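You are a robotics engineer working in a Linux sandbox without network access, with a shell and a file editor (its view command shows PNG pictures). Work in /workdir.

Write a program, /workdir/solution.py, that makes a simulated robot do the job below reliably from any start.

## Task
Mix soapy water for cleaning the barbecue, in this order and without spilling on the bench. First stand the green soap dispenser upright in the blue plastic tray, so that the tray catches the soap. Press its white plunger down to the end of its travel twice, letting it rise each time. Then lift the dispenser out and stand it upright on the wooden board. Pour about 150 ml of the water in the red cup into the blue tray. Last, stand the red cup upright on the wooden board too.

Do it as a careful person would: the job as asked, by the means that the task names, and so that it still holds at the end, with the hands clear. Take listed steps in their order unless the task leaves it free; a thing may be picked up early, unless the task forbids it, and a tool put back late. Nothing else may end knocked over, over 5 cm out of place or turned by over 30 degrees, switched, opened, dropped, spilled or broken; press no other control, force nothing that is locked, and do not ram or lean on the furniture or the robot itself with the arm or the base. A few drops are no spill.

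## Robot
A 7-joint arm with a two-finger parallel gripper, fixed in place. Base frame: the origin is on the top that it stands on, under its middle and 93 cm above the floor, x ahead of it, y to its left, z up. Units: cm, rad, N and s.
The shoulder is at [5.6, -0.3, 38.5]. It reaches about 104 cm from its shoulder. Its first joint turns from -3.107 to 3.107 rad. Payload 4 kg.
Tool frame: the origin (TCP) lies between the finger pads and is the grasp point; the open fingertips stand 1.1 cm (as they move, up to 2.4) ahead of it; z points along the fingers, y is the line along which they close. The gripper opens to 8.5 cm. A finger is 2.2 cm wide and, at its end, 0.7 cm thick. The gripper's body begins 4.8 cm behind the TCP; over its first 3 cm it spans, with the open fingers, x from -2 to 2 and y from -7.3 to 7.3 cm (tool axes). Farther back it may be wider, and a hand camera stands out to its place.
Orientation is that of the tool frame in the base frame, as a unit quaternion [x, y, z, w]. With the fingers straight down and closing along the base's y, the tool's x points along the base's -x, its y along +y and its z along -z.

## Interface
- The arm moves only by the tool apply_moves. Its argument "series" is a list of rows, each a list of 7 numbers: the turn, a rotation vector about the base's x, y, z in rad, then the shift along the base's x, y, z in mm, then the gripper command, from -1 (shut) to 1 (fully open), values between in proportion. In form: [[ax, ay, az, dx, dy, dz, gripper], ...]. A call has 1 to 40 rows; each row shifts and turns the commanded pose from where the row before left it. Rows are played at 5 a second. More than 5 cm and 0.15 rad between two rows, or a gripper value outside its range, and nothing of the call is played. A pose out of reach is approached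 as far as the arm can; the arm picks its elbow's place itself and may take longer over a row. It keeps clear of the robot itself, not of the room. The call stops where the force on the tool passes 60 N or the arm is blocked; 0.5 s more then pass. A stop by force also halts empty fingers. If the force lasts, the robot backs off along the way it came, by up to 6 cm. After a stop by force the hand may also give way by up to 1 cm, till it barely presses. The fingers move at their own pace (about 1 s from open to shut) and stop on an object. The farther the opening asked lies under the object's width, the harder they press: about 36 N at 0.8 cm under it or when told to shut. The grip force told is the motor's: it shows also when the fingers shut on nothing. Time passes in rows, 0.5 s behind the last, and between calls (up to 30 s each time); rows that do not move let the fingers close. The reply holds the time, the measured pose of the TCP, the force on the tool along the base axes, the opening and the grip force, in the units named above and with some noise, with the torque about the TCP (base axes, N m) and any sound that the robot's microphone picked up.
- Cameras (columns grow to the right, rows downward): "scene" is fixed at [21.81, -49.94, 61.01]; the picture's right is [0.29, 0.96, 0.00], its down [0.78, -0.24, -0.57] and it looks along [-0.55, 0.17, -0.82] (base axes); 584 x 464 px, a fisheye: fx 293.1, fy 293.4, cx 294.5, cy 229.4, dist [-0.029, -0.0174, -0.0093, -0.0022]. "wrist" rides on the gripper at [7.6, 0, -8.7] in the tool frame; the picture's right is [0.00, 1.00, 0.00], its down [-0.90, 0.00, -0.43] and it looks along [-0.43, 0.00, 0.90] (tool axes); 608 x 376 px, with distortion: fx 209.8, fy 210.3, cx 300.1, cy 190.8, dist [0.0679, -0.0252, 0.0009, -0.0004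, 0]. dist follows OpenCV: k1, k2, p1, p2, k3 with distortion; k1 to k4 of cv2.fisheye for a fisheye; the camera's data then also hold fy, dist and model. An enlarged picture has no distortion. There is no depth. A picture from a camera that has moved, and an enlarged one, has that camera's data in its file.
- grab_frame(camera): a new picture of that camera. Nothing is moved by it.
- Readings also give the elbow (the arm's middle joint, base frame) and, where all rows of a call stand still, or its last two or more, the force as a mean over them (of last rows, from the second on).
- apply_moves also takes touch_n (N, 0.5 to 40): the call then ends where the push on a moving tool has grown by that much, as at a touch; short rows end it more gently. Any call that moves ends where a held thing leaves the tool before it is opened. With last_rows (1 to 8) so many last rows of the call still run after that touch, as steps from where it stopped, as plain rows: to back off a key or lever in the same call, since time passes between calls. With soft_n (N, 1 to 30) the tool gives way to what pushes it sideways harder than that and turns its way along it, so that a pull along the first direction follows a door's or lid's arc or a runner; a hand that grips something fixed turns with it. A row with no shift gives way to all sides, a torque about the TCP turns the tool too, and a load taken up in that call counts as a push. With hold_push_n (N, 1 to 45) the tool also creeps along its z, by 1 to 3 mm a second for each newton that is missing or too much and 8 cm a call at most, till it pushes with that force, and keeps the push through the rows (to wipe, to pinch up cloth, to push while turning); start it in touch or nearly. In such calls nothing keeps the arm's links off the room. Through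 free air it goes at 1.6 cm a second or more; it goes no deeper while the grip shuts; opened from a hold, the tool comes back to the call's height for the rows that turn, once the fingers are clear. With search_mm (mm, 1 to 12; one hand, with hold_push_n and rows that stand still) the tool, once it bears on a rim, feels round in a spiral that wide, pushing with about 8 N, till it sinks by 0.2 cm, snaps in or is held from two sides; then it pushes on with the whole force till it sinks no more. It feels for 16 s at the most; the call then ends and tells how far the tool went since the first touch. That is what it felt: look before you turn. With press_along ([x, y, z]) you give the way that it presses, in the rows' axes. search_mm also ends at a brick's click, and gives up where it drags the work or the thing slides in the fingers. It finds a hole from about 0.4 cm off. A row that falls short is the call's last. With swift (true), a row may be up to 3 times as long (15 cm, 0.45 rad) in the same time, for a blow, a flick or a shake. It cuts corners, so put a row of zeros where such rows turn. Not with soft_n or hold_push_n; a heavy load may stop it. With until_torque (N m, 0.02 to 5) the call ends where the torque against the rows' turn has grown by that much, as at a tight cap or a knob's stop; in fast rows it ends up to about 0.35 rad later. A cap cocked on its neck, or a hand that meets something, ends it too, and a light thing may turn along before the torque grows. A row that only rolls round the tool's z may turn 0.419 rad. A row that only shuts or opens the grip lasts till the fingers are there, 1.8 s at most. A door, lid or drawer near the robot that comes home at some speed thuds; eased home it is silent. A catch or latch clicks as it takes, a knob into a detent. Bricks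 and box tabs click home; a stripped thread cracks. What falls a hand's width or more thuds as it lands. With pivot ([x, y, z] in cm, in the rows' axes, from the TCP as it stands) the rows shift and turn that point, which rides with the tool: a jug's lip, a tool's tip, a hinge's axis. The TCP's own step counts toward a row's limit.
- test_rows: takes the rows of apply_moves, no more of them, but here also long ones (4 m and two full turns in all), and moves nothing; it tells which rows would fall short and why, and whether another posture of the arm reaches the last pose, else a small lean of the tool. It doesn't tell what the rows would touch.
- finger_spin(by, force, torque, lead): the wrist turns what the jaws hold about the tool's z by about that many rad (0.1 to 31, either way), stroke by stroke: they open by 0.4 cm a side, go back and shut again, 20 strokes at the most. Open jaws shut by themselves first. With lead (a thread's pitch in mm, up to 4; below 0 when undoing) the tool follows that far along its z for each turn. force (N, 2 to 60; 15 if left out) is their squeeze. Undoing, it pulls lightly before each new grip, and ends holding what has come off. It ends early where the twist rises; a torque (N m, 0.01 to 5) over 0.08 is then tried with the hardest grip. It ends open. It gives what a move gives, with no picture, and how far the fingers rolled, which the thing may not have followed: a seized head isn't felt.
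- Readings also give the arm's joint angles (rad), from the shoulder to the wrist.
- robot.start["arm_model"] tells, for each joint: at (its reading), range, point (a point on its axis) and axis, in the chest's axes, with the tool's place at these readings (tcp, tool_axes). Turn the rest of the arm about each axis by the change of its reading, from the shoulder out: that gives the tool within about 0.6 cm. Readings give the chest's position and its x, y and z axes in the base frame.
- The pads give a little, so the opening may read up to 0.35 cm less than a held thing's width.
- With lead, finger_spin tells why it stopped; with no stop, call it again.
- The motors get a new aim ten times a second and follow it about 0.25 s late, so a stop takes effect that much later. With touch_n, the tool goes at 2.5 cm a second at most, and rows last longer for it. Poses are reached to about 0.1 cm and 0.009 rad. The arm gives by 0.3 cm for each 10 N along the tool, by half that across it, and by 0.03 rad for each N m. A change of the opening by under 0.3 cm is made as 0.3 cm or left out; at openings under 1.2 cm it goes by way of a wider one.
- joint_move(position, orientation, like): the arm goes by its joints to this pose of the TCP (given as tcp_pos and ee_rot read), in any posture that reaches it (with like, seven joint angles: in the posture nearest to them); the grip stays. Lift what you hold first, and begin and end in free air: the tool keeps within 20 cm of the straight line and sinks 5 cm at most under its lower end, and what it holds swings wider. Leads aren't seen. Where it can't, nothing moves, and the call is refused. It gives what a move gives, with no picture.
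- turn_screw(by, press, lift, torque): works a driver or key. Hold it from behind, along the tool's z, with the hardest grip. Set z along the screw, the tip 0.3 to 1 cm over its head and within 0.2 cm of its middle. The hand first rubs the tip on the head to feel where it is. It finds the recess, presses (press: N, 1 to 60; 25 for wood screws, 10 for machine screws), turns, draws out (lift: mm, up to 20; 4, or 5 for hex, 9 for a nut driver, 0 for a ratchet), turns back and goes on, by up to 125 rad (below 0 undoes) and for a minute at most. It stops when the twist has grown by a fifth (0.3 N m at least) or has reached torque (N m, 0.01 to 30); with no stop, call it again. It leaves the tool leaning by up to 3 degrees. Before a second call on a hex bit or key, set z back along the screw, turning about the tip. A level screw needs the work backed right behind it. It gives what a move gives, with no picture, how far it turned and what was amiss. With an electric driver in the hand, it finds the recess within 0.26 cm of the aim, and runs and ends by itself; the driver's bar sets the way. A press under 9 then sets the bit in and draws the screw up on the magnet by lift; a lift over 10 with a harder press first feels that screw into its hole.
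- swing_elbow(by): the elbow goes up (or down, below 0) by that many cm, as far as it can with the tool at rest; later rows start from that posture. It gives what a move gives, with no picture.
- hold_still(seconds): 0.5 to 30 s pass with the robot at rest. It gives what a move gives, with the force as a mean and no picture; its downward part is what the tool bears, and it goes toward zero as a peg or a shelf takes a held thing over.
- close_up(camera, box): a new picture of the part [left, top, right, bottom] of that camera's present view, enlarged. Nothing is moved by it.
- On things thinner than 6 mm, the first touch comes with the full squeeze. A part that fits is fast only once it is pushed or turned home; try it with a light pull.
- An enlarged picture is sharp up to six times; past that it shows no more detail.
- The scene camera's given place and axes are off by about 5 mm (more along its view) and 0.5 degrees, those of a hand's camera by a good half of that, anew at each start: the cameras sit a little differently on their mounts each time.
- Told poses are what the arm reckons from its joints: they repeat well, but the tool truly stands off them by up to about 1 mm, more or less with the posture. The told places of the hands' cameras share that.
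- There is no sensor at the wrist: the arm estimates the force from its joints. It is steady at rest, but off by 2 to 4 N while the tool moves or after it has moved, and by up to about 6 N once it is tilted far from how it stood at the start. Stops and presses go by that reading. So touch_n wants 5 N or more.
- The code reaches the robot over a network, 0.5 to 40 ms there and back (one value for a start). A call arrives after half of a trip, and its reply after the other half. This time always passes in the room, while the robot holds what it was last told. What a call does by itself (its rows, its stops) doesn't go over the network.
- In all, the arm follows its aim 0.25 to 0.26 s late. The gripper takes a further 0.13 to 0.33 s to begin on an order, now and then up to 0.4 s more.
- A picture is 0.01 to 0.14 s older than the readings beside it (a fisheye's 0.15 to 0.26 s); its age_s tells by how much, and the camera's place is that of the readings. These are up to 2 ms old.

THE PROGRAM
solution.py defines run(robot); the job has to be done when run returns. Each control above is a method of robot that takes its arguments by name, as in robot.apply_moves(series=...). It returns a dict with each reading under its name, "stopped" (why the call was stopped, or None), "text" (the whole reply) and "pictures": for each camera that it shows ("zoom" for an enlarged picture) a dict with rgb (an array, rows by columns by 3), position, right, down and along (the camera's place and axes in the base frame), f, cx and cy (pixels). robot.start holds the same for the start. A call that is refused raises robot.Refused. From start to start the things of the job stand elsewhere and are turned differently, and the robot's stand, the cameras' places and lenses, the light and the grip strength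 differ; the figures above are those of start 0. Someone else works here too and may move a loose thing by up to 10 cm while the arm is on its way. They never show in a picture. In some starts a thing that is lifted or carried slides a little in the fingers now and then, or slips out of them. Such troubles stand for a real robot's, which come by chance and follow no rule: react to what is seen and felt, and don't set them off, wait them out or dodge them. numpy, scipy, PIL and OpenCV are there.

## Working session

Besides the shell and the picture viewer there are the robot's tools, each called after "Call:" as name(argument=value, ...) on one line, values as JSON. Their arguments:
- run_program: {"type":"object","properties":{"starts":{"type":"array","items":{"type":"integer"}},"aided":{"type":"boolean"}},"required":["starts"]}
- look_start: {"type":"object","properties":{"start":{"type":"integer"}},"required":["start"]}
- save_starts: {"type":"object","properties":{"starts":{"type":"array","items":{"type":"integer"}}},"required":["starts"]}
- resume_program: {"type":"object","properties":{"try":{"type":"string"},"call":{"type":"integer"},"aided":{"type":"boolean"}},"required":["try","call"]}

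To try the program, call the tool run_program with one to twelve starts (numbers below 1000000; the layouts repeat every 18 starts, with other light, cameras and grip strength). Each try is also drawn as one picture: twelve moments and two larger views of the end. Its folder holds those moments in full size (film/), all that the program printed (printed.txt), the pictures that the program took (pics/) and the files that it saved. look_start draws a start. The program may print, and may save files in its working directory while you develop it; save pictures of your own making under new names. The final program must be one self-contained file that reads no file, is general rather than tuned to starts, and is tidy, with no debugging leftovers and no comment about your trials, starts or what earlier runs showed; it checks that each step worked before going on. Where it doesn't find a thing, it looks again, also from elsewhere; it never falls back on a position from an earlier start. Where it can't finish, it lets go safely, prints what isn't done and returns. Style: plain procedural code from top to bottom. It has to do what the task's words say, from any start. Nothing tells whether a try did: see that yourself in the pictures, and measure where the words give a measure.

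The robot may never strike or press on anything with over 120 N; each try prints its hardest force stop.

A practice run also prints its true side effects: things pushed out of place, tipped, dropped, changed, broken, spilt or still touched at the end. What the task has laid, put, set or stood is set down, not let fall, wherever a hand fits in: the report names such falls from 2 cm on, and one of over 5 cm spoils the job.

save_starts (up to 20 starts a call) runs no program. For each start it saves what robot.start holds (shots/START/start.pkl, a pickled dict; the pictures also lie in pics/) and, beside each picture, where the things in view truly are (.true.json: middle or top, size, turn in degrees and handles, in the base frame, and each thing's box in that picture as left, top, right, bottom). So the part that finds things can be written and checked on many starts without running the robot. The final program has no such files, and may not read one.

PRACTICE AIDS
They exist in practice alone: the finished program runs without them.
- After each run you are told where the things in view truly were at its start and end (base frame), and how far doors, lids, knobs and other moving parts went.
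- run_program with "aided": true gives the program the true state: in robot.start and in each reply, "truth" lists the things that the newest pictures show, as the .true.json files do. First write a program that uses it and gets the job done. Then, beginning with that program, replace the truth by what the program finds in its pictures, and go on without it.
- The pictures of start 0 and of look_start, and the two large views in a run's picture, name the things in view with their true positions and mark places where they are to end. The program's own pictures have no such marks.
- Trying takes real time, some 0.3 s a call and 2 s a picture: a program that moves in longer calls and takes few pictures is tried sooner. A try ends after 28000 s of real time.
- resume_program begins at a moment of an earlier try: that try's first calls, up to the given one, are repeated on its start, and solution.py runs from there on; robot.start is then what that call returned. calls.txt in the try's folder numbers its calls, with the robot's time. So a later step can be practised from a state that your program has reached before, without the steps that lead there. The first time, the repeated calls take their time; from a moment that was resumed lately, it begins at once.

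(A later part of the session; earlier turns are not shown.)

```bash
cd /workdir && cat runs/067_start1178/printed.txt; cut -c1-170 runs/067_start1178/calls.txt | head -80; ls runs/067_start1178/pics | head -60
```

```text
Stopped: could not bring the dispenser to the tray. Not done: stand the dispenser in the tray; press its plunger twice; stand the dispenser on the board; pour the water into the tray; stand the cup on the board.
1 2.4 s joint_move
2 4.3 s joint_move
3 6.2 s joint_move
4 8.0 s joint_move
5 9.9 s joint_move
6 11.0 s joint_move
7 11.0 s grab_frame
8 13.3 s joint_move
9 14.2 s joint_move
10 14.3 s grab_frame
11 16.4 s joint_move
12 18.2 s joint_move
13 18.2 s grab_frame
14 20.6 s joint_move
15 22.5 s joint_move
16 24.3 s joint_move
17 24.3 s grab_frame
18 26.5 s joint_move
19 28.2 s joint_move
20 30.0 s joint_move
21 31.9 s joint_move
22 33.8 s joint_move
23 35.7 s joint_move
24 37.6 s joint_move
25 39.4 s joint_move
26 40.6 s joint_move
27 42.0 s joint_move
28 43.4 s joint_move
29 45.3 s joint_move
30 47.4 s joint_move
31 47.4 s grab_frame
32 53.3 s joint_move
33 54.8 s joint_move
34 56.2 s joint_move
35 57.9 s joint_move
36 59.6 s joint_move
37 61.4 s joint_move
38 63.0 s joint_move
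39 64.6 s joint_move
40 66.6 s joint_move
41 68.5 s joint_move
42 70.4 s joint_move
43 72.4 s joint_move
44 73.8 s joint_move
45 73.8 s grab_frame
46 76.0 s joint_move
47 77.9 s joint_move
48 79.6 s joint_move
49 81.5 s joint_move
50 83.5 s joint_move
51 85.0 s joint_move
52 85.0 s grab_frame
53 87.6 s apply_moves
54 87.6 s grab_frame
55 91.2 s apply_moves
56 93.1 s apply_moves
57 94.8 s apply_moves
58 94.8 s grab_frame
59 94.9 s grab_frame
60 98.5 s joint_move
61 99.4 s joint_move
62 99.4 s grab_frame
63 100.2 s apply_moves
64 102.1 s apply_moves
65 104.6 s apply_moves
66 105.7 s apply_moves
67 105.7 s grab_frame
68 107.4 s apply_moves
69 109.7 s apply_moves
000_scene.json
000_scene.png
000_wrist.json
000_wrist.png
008_wrist.json
008_wrist.png
012_wrist.json
012_wrist.png
015_wrist.json
015_wrist.png
020_wrist.json
020_wrist.png
038_wrist.json
038_wrist.png
056_wrist.json
056_wrist.png
065_wrist.json
065_wrist.png
067_wrist.json
067_wrist.png
072_wrist.json
072_wrist.png
073_scene.json
073_scene.png
076_wrist.json
076_wrist.png
083_wrist.json
083_wrist.png
```

View /workdir/runs/067_start1178/film.png

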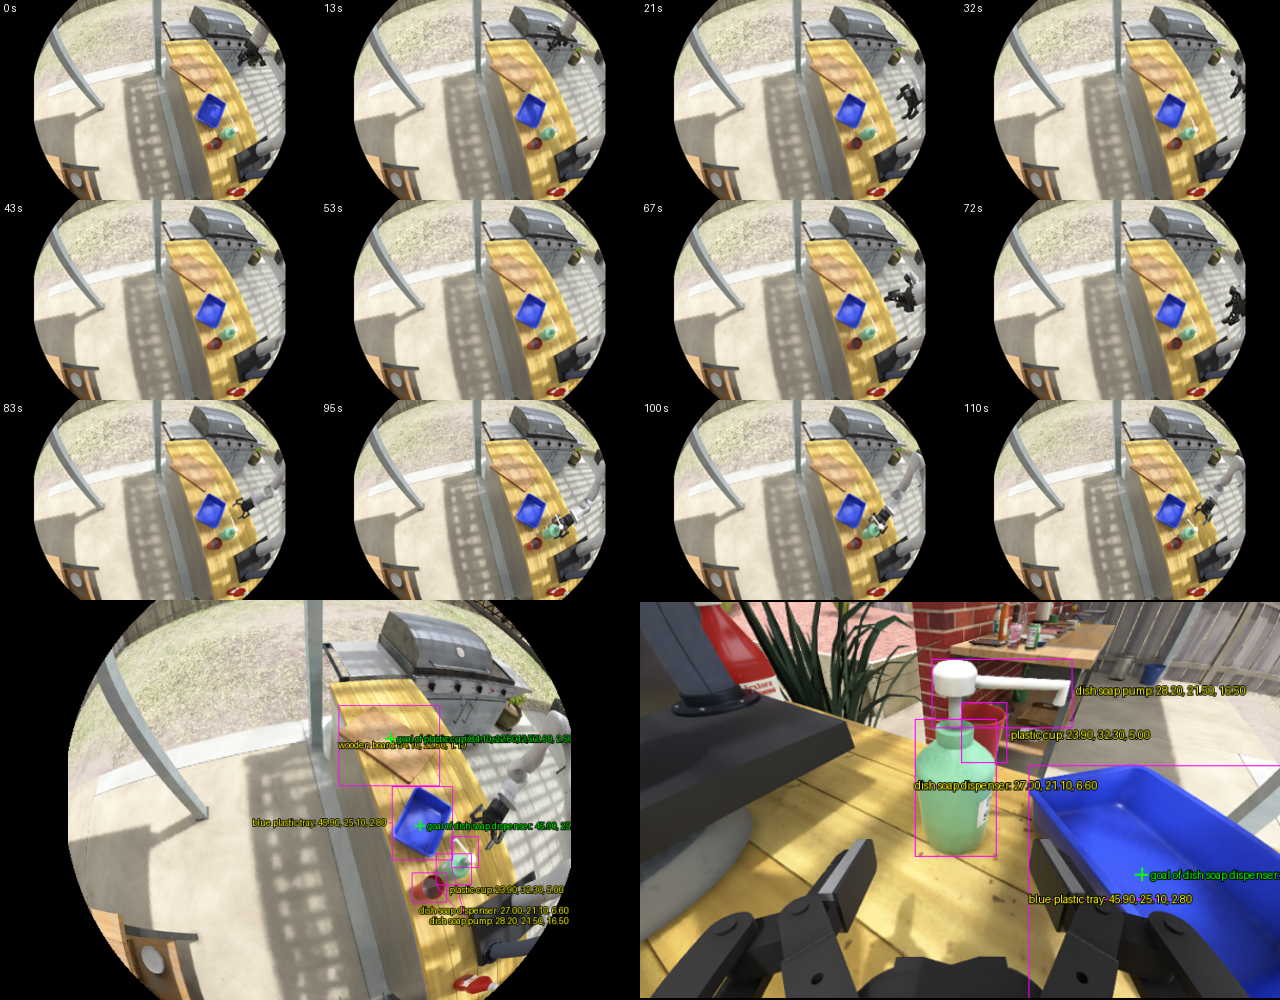

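```bash
cd /workdir && sed -n 1,420p solution.py
```

```text
"""Mix soapy water: dispenser into the tray, two pumps, dispenser onto the board,
150 ml from the cup into the tray, cup onto the board.  Units: cm, rad, N, ml.

The state of the work is kept in one dict, `job`.  The place of a thing is
[x, y, z of its foot, turn]; the dispenser's turn is the direction of its spout.
"""
import cv2
import numpy as np
from scipy.spatial.distance import cdist
from scipy.spatial.transform import Rotation

UP = np.array([0.0, 0.0, 1.0])
AROUND = np.array([(np.cos(a), np.sin(a), 0.0) for a in np.radians(np.arange(3.75, 360, 7.5))])
POUR_ML = 150.0

# Shapes, as slices: height, half length, half width, radius of the corners.
SHAPES = {
    "bench": [(0.0, 82.5, 25.0, 0.5)],
    "board": [(0.0, 18.0, 12.5, 1.0), (2.2, 18.0, 12.5, 1.0)],
    "tray": [(0.0, 9.7, 6.6, 1.5), (5.05, 10.8, 7.8, 1.9), (5.8, 10.8, 7.8, 1.9)],
    "dispenser": [(0.0, 3.6, 3.6, 3.6), (0.6, 3.7, 3.7, 3.7), (9.9, 3.7, 3.7, 3.7), (12.3, 1.8, 1.8, 1.8)],
    "cup": [(0.0, 2.8, 2.8, 2.8), (10.0, 3.7, 3.7, 3.7)],
    "bottle": [(8.5, 3.4, 2.3, 2.3), (11.0, 3.95, 2.3, 2.3), (13.5, 3.5, 2.2, 2.2), (19.0, 1.3, 1.3, 1.3)],
}
# Near its foot a glossy thing takes on the colour of what it stands on; between these heights it does not.
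CLEAR_HEIGHTS = {"tray": (4.5, 7.0), "dispenser": (4.0, 11.6), "cup": (3.0, 11.0), "bottle": (9.2, 18.7)}
TURN_STEPS = {"bench": 1.5, "board": 6, "tray": 6, "bottle": 30}  # degrees between the turns that are tried
PLUNGER_TOP, PLUNGER_RADIUS, PLUNGER_TRAVEL = 17.6, 1.6, 1.3
SPOUT_LENGTH, SPOUT_HEIGHT = 8.3, 16.8
BALANCE = 6.0  # the height of the dispenser's middle
CUP_HEIGHT, CUP_MOUTH = 10.0, 3.56
CUP_INSIDE = ([0.4, CUP_HEIGHT], [2.71, CUP_MOUTH])  # heights and radii
OVER_THE_LIP = 17.0  # ml that stand higher than the lip when the flow stops
MOST_TILT = 1.45

# What the arm keeps clear of, as upright blocks: offset along the turn, half length, half width, radius, height.
BLOCKS = {
    "bench": [(0.0, 82.5, 25.0, 0.5, 0.3)],
    "unknown": [(0.0, 82.5, 25.0, 0.5, 23.5)],
    "board": [(0.0, 18.0, 12.5, 1.0, 2.5)],
    "tray": [(0.0, 11.1, 8.1, 1.9, 5.9)],
    "dispenser": [(0.0, 4.4, 4.4, 4.4, 12.0), (3.5, 5.8, 2.2, 2.2, 18.2)],
    "cup": [(0.0, 4.3, 4.3, 4.3, 11.5)],
    "bottle": [(0.0, 5.0, 5.0, 5.0, 23.5)],
}
# The robot's own plate, column and mast, and the blind spot behind the mast:
# x, y, turn, half length, half width, radius, height.
STAND = [(0.0, 4.5, 0.0, 11.5, 17.5, 1.0, 10.5), (6.0, 0.0, 0.0, 7.0, 7.0, 7.0, 45.0),
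         (-6.5, 17.0, 0.0, 4.0, 4.0, 4.0, 95.0), (-17.0, 12.0, 0.0, 7.0, 9.0, 6.0, 23.5)]
# The hand as balls in the tool frame: x, y, z, radius.
HAND = np.array([(0, 4.6, 0, 1.2), (0, -4.6, 0, 1.2), (0, 5.2, -3, 1.7), (0, -5.2, -3, 1.7), (0, 5.2, -6.3, 2.2),
                 (0, -5.2, -6.3, 2.2), (0, 0, -11.5, 4.1), (0, 0, -15.5, 4.2), (0, 0, -20, 4.4), (0, 0, -25.5, 4.6),
                 (8.1, 0, -10, 2.0), (5.3, 0, -11.5, 1.2), (6, 2.6, -15.6, 2.3), (6, -2.6, -15.6, 2.3),
                 (-4, 0, -10.2, 2.6)])
PAD = ([-0.98, 0.98], [4.25, 5.03], [-2.5, 1.04])  # an open finger's end, as bounds in x, y and z
FINGERTIP = np.array([-1.1, 0.0, 2.3])  # the lower edge of the shut fingers' ends
# Points on the open hand's dark pads and knuckles, as its camera sees them.
KNUCKLES = np.vstack([np.linspace((1.5, side * 3.7, -4.1), (1.5, side * y, z), 8)
                      for side in (-1, 1) for y, z in [(3.65, -0.6), (6.5, -4.6), (2.9, -5.6)]])
ON_THE_PALM = np.array([2.4, 0.0, -4.45])  # the plunger's middle when it is caught on the edge of the palm
BY_THE_SPOUT = np.array([9.0, 0.0, -15.9])  # from the TCP to the foot of a dispenser that hangs on a finger
# A hanging dispenser rocks toward the catch as it comes to stand, and the hand follows: along the spout, back, down.
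UNHOOKING = {"plunger": [(0, 0, 0), (0, 2.5, 1.6), (0, 7, 1.6), (0, 12, -2)],
             "spout": [(0, 0, 0), (6, 0, 0.3), (9, 0, 1.1), (11, 0, 3.4), (11, 3, 5), (11, 5, 7.5), (11, 14, 7.5)]}
# A carried thing as balls in its own frame.
LOADS = {
    "dispenser": [(2, 0, 2, 2.4), (-2, 0, 2, 2.4), (0, 2, 2, 2.4), (0, -2, 2, 2.4), (0, 0, 7.5, 4.3), (0, 0, 12.5, 2.4),
                  (0, 0, 16.4, 2.0), (2.8, 0, 16.7, 1.3), (5.2, 0, 16.7, 1.3), (7.6, 0, 16.3, 1.5)],
    "cup": [(0, 0, 2.5, 3.6), (0, 0, 8.5, 4.2)],
}
# Joint angles between which straight moves keep the arm's posture.
EASY_LOW = np.array([-2.85, -2.0, -2.7, 0.17, -2.7, -1.85, -2.7])
EASY_HIGH = np.array([2.15, 2.0, 2.7, 2.35, 2.7, 1.85, 2.7])
WEIGHTS = {None: 0.0, "dispenser": 5.5, "cup": 2.8}
MOST_TORQUE = 34.3  # N m that the shoulder lifts
BLOCKED = 50.0  # the cost from which a posture or a path is not used

CAMERA = np.array([7.6, 0.0, -8.7])  # the hand camera in the tool frame
CAMERA_ALONG, CAMERA_DOWN = np.array([-0.43, 0.0, 0.9]), np.array([-0.9, 0.0, -0.43])
# The least quality of fit at which a thing counts as seen.
SEEN = {"tray": 0.55, "board": 0.2, "dispenser": 0.38, "cup": 0.48, "bottle": 0.3}

HEADINGS = np.radians(np.arange(0, 360, 10.0))
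GRIP_DIPS = {"dispenser": np.radians([17, 22, 27, 33, 42, 48]), "cup": np.radians([16, 23, 30, 38])}
GRIP_HEIGHT = {"dispenser": 7.6, "cup": 7.2}
GRIP_WIDTH = {"dispenser": 7.45, "cup": 7.05}
LEAST_WIDTH = {"dispenser": 6.9, "cup": 5.8}  # at a smaller opening the thing is no longer in the fingers
GRIP_SHORT = 0.3  # the TCP stays this far short of a thing's axis
STAND_OFF = 12.0
# For each support: the height at which things stand on it, and how far they are lifted to clear it.
SUPPORTS = {"tray": (0.4, 8.5), "board": (2.2, 4.5), "bench": (0.0, 5.5)}
OPEN, SHUT = 1.0, -1.0


# ---------------------------------------------------------------- geometry

def spin(axis, angle):
    """Rotation matrices about one unit axis."""
    cross = np.cross(np.eye(3), axis)
    angle = np.asarray(angle, float)[..., None, None]
    return np.eye(3) + np.sin(angle) * cross + (1 - np.cos(angle)) * (cross @ cross)


def level(heading):
    """Level unit vectors."""
    return np.stack([np.cos(heading), np.sin(heading), np.zeros_like(heading)], -1)


def facing(heading, dip):
    """Tool axes: the fingers point along the heading and dip below level, the camera is on top."""
    return spin(UP, heading) @ spin([0, 1, 0], dip) @ np.array([[0.0, 0, 1], [0, -1, 0], [1, 0, 0]])


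def wrapped(angle):
    return (angle + np.pi) % (2 * np.pi) - np.pi


def ramp(x, low, high):
    return np.clip((x - low) / (high - low), 0, 1)


def combinations(*values):
    """Every combination of the given values, as one flat array for each."""
    return [grid.ravel() for grid in np.meshgrid(*values, indexing="ij")]


def local(place, points):
    """Points in the frame of a thing."""
    return (points - place[:3]) @ spin(UP, place[3])


def outside(x, y, length, width, radius):
    """Signed distance from a rounded rectangle with the given half sides."""
    x, y = np.abs(x) - length + radius, np.abs(y) - width + radius
    return np.hypot(np.maximum(x, 0), np.maximum(y, 0)) + np.minimum(np.maximum(x, y), 0) - radius


# ---------------------------------------------------------------- the arm's joints

def arm_model(start):
    model, chest = start["arm_model"], np.array(start["chest position"])
    axis = np.array(model["axis"], float)
    tool = Rotation.from_matrix(np.array(model["tool_axes"]).T).as_matrix()
    return {"at": np.array(model["at"]), "range": np.array(model["range"]), "point": model["point"] + chest,
            "axis": axis / np.linalg.norm(axis, axis=1, keepdims=True), "tcp": model["tcp"] + chest, "tool": tool}


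def chain(arm, q):
    """The joints' points and axes, the TCP and the tool axes for arrays of joint angles."""
    turn, shift = np.tile(np.eye(3), q.shape[:-1] + (1, 1)), np.zeros(q.shape[:-1] + (3,))
    points, axes = [], []
    for i in range(7):
        points.append(turn @ arm["point"][i] + shift)
        axes.append(turn @ arm["axis"][i])
        turn = turn @ spin(arm["axis"][i], q[..., i] - arm["at"][i])
        shift = points[i] - turn @ arm["point"][i]
    return np.stack(points, -2), np.stack(axes, -2), turn @ arm["tcp"] + shift, turn @ arm["tool"]


def least_motion(effects, miss):
    """The smallest joint motion that makes up a miss, from each joint's effect on it."""
    square = effects.swapaxes(-1, -2) @ effects + 1e-5 * np.eye(miss.shape[-1])
    return (effects @ np.linalg.solve(square, miss[..., None]))[..., 0]


def follow(arm, q, tcp, tool, rounds):
    """Joint angles after a short straight move to a pose, and whether the pose is reached."""
    for _ in range(rounds):
        points, axes, at, held = chain(arm, q)
        miss = np.concatenate([(tcp - at) / 100, np.cross(held, tool, axis=-2).sum(-1) / 2], -1)
        effects = np.concatenate([np.cross(axes, at[..., None, :] - points) / 100, axes], -1)
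        q = q + np.clip(least_motion(effects, miss), -0.4, 0.4)
    return q, np.abs(miss).max(-1) < 0.003


def postures(arm, tcp, tool):
    """Rough joint angles for each pose, with the elbow swung to either side and the wrist bent either way."""
    shoulder, elbow, wrist = arm["point"][1::2]
    upper, fore, hand = (np.linalg.norm(v) for v in (elbow - shoulder, wrist - elbow, arm["tcp"] - wrist))
    q3, side = combinations([-1.3, -0.9, -0.45, 0, 0.45, 0.9, 1.3], [-1, 1])
    x, y, z = (tcp - hand * tool[:, :, 2] - (arm["point"][0] * [1, 1, 0] + shoulder * UP)).T[:, :, None]
    q4 = np.arccos(np.clip((x * x + y * y + z * z - upper ** 2 - fore ** 2) / (2 * upper * fore), -1, 0.995))
    a, b, c = fore * np.sin(q4) * np.cos(q3), -fore * np.sin(q4) * np.sin(q3), upper + fore * np.cos(q4)
    q2 = np.arccos(np.clip(z / np.hypot(a, c), -1, 1)) - np.arctan2(a, c)
    q1 = wrapped(np.arctan2(y, x) - np.arctan2(b, a * np.cos(q2) + c * np.sin(q2)))
    forearm = spin(UP, q1) @ spin([0, 1, 0], q2) @ spin(UP, -q3) @ spin([0, 1, 0], q4)
    rest = forearm.swapaxes(-1, -2) @ tool[:, None] * [-1, -1, 1]
    q5 = -np.arctan2(side * rest[..., 1, 2], side * rest[..., 0, 2])
    q6 = side * np.arccos(np.clip(rest[..., 2, 2], -1, 1))
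    q7 = -np.arctan2(side * rest[..., 2, 1], -side * rest[..., 2, 0])
    return np.stack(np.broadcast_arrays(q1, q2, q3, q4, q5, q6, q7), -1)


def kept_upright(arm, q, up, height):
    """The nearest joint angles at which the tool-frame vector `up` points up and the TCP is at a height."""
    for _ in range(5):
        points, axes, tcp, tool = chain(arm, q)
        effects = np.append(axes[..., :2], np.cross(axes, tcp[..., None, :] - points)[..., 2:] / 50, -1)
        miss = np.append(np.cross(tool @ up, UP)[..., :2], (height - tcp[..., 2:]) / 50, -1)
        q = q + np.clip(least_motion(effects, miss), -0.5, 0.5)
    return q


def shoulder_torque(arm, q, name):
    """The torque on the shoulder from the weight of the arm and of a thing in the hand."""
    points, axes, tcp, _ = chain(arm, q)
    masses = ((18.2, points[..., 3, :]), (20.1, points[..., 5, :]), (10.5 + WEIGHTS[name], tcp))
    levers = sum(weight * (place - points[..., 1, :]) for weight, place in masses)
    return np.abs(np.cross(levers, axes[..., 1, :])[..., 2]) / 100


# ---------------------------------------------------------------- keeping clear

def arm_balls(job, q):
    """Centres and radii of balls round the upper arm (the first five), forearm, hand and load."""
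    points, axes, tcp, tool = chain(job["arm"], q)
    shoulder, elbow, wrist = points[..., 1, :], points[..., 3, :], points[..., 5, :]
    links = [shoulder + s * (elbow - shoulder) for s in (0.35, 0.55, 0.75)]
    links += [elbow + s * axes[..., 3, :] for s in (-3.2, 3.2)]
    links += [elbow + s * (wrist - elbow) for s in (0.25, 0.5, 0.75)]
    links += [wrist + s * axes[..., 5, :] for s in (-2.6, 2.6)]
    hand, held = HAND, job["held"]
    if held:
        load = np.array(LOADS[held["name"]])
        hand = np.vstack([HAND, np.column_stack([held["foot"] + load[:, :3] @ held["axes"].T, load[:, 3]])])
    centres = np.concatenate([np.stack(links, -2), tcp[..., None, :] + hand[:, :3] @ tool.swapaxes(-1, -2)], -2)
    return centres, np.concatenate([[5.0] * 5, [4.6] * 3, [4.4] * 2, hand[:, 3]])


def bench_axes(job, points):
    """How far points lie along the bench and outward from its middle line, away from the robot, and from the nets.

    The nets hang above the bench's outer edge; with the robot on the middle line, either edge may be that one.
    """
    along, across, z = np.moveaxis(local(job["things"]["bench"], points), -1, 0)
    robot_across = local(job["things"]["bench"], job["arm"]["point"][0])[1]
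    outward = np.abs(across) if abs(robot_across) < 5 else -np.sign(robot_across) * across
    return along, outward, outside(outward - 22.5, z - 167, 4.5, 100, 2)


def crowding(job, q, handled=None):
    """Costs of how near the arm comes to each thing but the handled one, to its own stand and to the room."""
    centres, radii = arm_balls(dict(job, held=None) if handled else job, q)
    x, y, z = np.moveaxis(centres.astype(np.float32), -1, 0)
    radii = radii.astype(np.float32)
    blocks = [(*(place[:2] + offset * level(place[3])[:2]), place[3], length, width, radius, place[2] + height)
              for name, place in job["things"].items() if name != handled
              for offset, length, width, radius, height in BLOCKS[name]]
    gaps = []
    for number, block in enumerate(STAND + blocks):
        bx, by, turn, length, width, radius, top = map(float, block)
        cos, sin = float(np.cos(turn)), float(np.sin(turn))
        side = outside((x - bx) * cos + (y - by) * sin, (y - by) * cos - (x - bx) * sin, length, width, radius)
        gap = outside(np.maximum(side, -20) + 20, np.maximum(z - top, -20) + 20, 20, 20, 0) - radii
        gaps.append(gap[..., 5 if number < 2 else 0:].min(-1))
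    apart = np.linalg.norm(centres[..., :3, None, :] - centres[..., None, 10:, :], axis=-1)
    gaps.append((apart - radii[10:]).min((-1, -2)) - 5.5)
    # Furniture stands at the bench's ends and corners.
    along, outward, from_nets = bench_axes(job, centres)
    for room in (82.0 - np.abs(along), 93.0 - z, from_nets,
                 outside(np.hypot(np.abs(along) - 85, outward - 52), np.maximum(z, 0), 24, 30, 10)):
        gaps.append((room - radii).min(-1))
    gaps = np.stack(gaps, -1)
    overhang = ramp((np.abs(outward) + radii).max(-1, keepdims=True), 28, 60)
    # Only the slow work on a thing may bring the hand close to the others.
    care = np.full(gaps.shape[-1], 6.0)
    care[len(STAND):len(STAND + blocks)] *= handled is None
    nearness = ramp(gaps, 5, 0) ** 2 + care * ramp(gaps, 2.5, 0) ** 2
    return np.append(nearness + BLOCKED * (gaps < 0) - 10 * np.minimum(gaps, 0), overhang, -1)


def strain(job, q, name):
    """Cost of bearing a thing so far out that the shoulder can hardly lift it."""
    over = shoulder_torque(job["arm"], q, name) - MOST_TORQUE
    return ramp(over, -3, 0) ** 2 + 8 * np.maximum(over, 0)


def awkwardness(q):
    """Cost of joints near their ends and of a swung elbow."""
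    room = np.minimum(q - EASY_LOW, EASY_HIGH - q)
    return (ramp(room, 0.35, 0) ** 2 + BLOCKED * (room < 0)).sum(-1) + 0.3 * np.abs(q[..., 2])


def sorted_ways(ways, count):
    order = np.argsort(ways["cost"])[:min(count, np.sum(ways["cost"] < BLOCKED))]
    return {key: values[order] for key, values in ways.items()}


def stances(job, tcp, tool, extra, handled=None, **labels):
    """Ways to run tracks of poses (track, step, ...) by straight moves, the cheapest first.

    Each way has its cost, its joint angles at the first pose, and its track's poses and labels.
    """
    tool = np.broadcast_to(tool, tcp.shape[:2] + (3, 3))
    borne = job["held"]["name"] if job["held"] else handled
    rough = postures(job["arm"], tcp[:, 0], tool[:, 0])
    usable = ((rough > EASY_LOW - 0.15) & (rough < EASY_HIGH + 0.15)).all(-1) & (extra < BLOCKED)[:, None]
    track, kind = np.nonzero(usable)
    first = q = rough[track, kind]
    cost = np.zeros(len(q))
    for step in range(tcp.shape[1]):
        before = q
        q, reached = follow(job["arm"], q, tcp[track, step], tool[track, step], 4 if step == 0 else 3)
        first, jump = (q, 0.0) if step == 0 else (first, np.abs(q - before).max(-1))
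        cost = np.maximum(cost, awkwardness(q) + crowding(job, q, handled).sum(-1) + strain(job, q, borne)
                          + 2 * ramp(jump, 0.3, 0.6))
        keep = reached & (cost < BLOCKED) & (jump < 0.6)
        track, first, q, cost = track[keep], first[keep], q[keep], cost[keep]
    ways = {key: values[track] for key, values in dict(labels, tcp=tcp, tool=tool).items()}
    return sorted_ways(dict(ways, cost=cost + extra[track], q=first), 4000)


def chained(ways, later):
    """Ways made dearer by the cheapest later way with the same grip, and by the joints' motion to it."""
    ways = sorted_ways(ways, 1200)
    onward = later["cost"] + 0.6 * cdist(ways["q"], later["q"])
    for key in {"dip", "turn"} & set(ways) & set(later):
        onward += BLOCKED * (ways[key][:, None] != later[key])
    return sorted_ways(dict(ways, cost=ways["cost"] + onward.min(1, initial=BLOCKED)), 1200)


def unsafe_to_carry(job, tcp):
    """Cost of holding a thing high, or elsewhere than over the free bench."""
    edge = outside(*np.moveaxis(local(job["things"]["bench"], tcp), -1, 0)[:2], *SHAPES["bench"][0][1:])
    plate = outside(tcp[..., 0] - STAND[0][0], tcp[..., 1] - STAND[0][1], *STAND[0][3:6])
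    return 6 * ramp(edge, -7, 5) ** 2 + 2 * ramp(plate, 7, 0) ** 2 + 4 * ramp(tcp[..., 2], 13, 33)


def judged_paths(job, goals, bends):
    """Joint-space paths from the present posture to goals, their faults and their costs.

    `bends` holds waves for the seven joints and for the height of a load; an upright load stays upright.
    """
    arm, held, steps = job["arm"], job["held"], np.linspace(0, 1, 33)[:, None]
    waves = np.sin(np.pi * steps * [1, 2, 3]) @ bends
    paths = job["q"] + steps * (goals[:, None] - job["q"]) + waves[..., :7]
    if held and held["upright"]:
        rise = chain(arm, goals)[2][:, None, 2:] - job["tcp"][2]
        paths = kept_upright(arm, paths, held["axes"][:, 2], job["tcp"][2] + steps * rise + 12 * waves[..., 7:])
    paths[:, 0], paths[:, -1] = job["q"], goals
    near = np.append(crowding(job, paths), strain(job, paths, held and held["name"])[..., None], -1)
    hops = np.linalg.norm(np.diff(paths, axis=1), axis=-1)
    length = hops.sum(1)
    if held:
        _, _, tcp, tool = chain(arm, paths)
        length = 1.4 * length + 0.045 * np.linalg.norm(np.diff(tcp, axis=1), axis=-1).sum(1)
        leaning = BLOCKED * ramp(np.linalg.norm(tool @ held["axes"][:, 2] - UP, axis=-1), 0.06, 0.12)
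        near = np.append(near, np.stack([unsafe_to_carry(job, tcp), leaning * held["upright"]], -1), -1)
    # Nearness that the path begins or ends with is no fault of the path, as long as it fades.
    near = np.maximum(near - near[:, :1] * ramp(steps, 0.5, 0.1) - near[:, -1:] * ramp(steps, 0.5, 0.9), 0).sum(-1)
    beyond = np.maximum(arm["range"][:, 0] + 0.04 - paths, paths - arm["range"][:, 1] + 0.04)[:, 2:]
    faults = near.max(1) + near.mean(1) * np.maximum(length / 2, 4) + BLOCKED * ramp(hops.max(1), 0.4, 0.6)
    faults += (BLOCKED * (beyond > 0) + 50 * np.maximum(beyond, 0)).max((1, 2))
    return paths, faults, faults + 0.3 * length


def route(job, goal):
    """The best path to a goal that a search among bent paths finds, its faults and its cost."""
    mean, spread = np.zeros((3, 8)), np.outer([0.45, 0.2, 0.1], np.ones(8))
    best, best_faults, best_cost = None, np.inf, np.inf
    for attempt in range(14):
        bends = mean + spread * job["dice"].standard_normal((110, 3, 8)) if attempt else mean[None]
        paths, faults, cost = judged_paths(job, goal[None], bends)
        order = np.argsort(cost)
        if cost[order[0]] < best_cost:
            best, best_faults, best_cost = paths[order[0]], faults[order[0]], cost[order[0]]
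        if best_faults < 0.3 and attempt not in (1, 2, 3):
            break
        if attempt:
            mean, spread = bends[order[:12]].mean(0), 0.5 * spread + 0.6 * bends[order[:12]].std(0)
    return best, best_faults, best_cost


# ---------------------------------------------------------------- pictures

def project(view, points):
    """Pixel places of points, and whether they lie in the picture."""
    offset = points - view["position"]
    x, y, z = offset @ view["right"], offset @ view["down"], offset @ view["along"]
    k = view.get("dist", np.zeros(4))
    if view.get("model") == "fisheye":
        radius = np.hypot(x, y) + 1e-9
        angle = np.arctan2(radius, z)
        scale = angle * np.polyval([*k[3::-1], 1], angle ** 2) / radius
        x, y, inside = x * scale, y * scale, angle < 1.03
    else:
        x, y = x / np.maximum(z, 0.1), y / np.maximum(z, 0.1)
        square = x * x + y * y
        scale, inside = 1 + k[0] * square + k[1] * square ** 2, (z > 0.5) & (square < 3)
        x, y = (x * scale + 2 * k[2] * x * y + k[3] * (square + 2 * x * x),
                y * scale + 2 * k[3] * x * y + k[2] * (square + 2 * y * y))
    u, v = view["cx"] + view["f"] * x, view["cy"] + view.get("fy", view["f"]) * y
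    rows, columns = view["rgb"].shape[:2]
    return u, v, inside & (u > 0) & (u < columns - 1) & (v > 0) & (v < rows - 1)


def in_sight(view, points):
    """Whether points lie in the picture with no part of the robot before them."""
    rays = points - view["position"]
    length = np.linalg.norm(rays, axis=-1, keepdims=True)
    centres, radii = view["balls"]
    centres = centres - view["position"]
    along = rays / length @ centres.T
    hidden = (along > 0) & (along < length) & ((centres ** 2).sum(1) - along ** 2 < radii ** 2)
    return project(view, points)[2] & ~hidden.any(-1)


def likeness(view, name):
    """How well each pixel's colour fits a thing, from 0 to 1."""
    if name not in view["maps"]:
        smooth = cv2.GaussianBlur(view["rgb"].astype(np.float32) / 255, (0, 0), 0.6)
        hue, colour, light = cv2.split(cv2.cvtColor(smooth, cv2.COLOR_RGB2HSV))
        hue = np.where(hue > 300, hue - 360, hue)
        if name == "tray":
            fit = ramp(np.abs(hue - 232), 40, 25) * ramp(colour, 0.2, 0.5)
        elif name in ("cup", "bottle"):
            fit = ramp(np.abs(hue + 5), 34, 20) * ramp(colour, 0.15, 0.45)
        elif name == "dispenser":
            fit = ramp(np.abs(hue - 132), 68, 36) * ramp(colour, 0.1, 0.22) * ramp(light, 0.2, 0.32)
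            # In full sun its green is cut off at the top of the scale, and only a slight lack of red is left.
```

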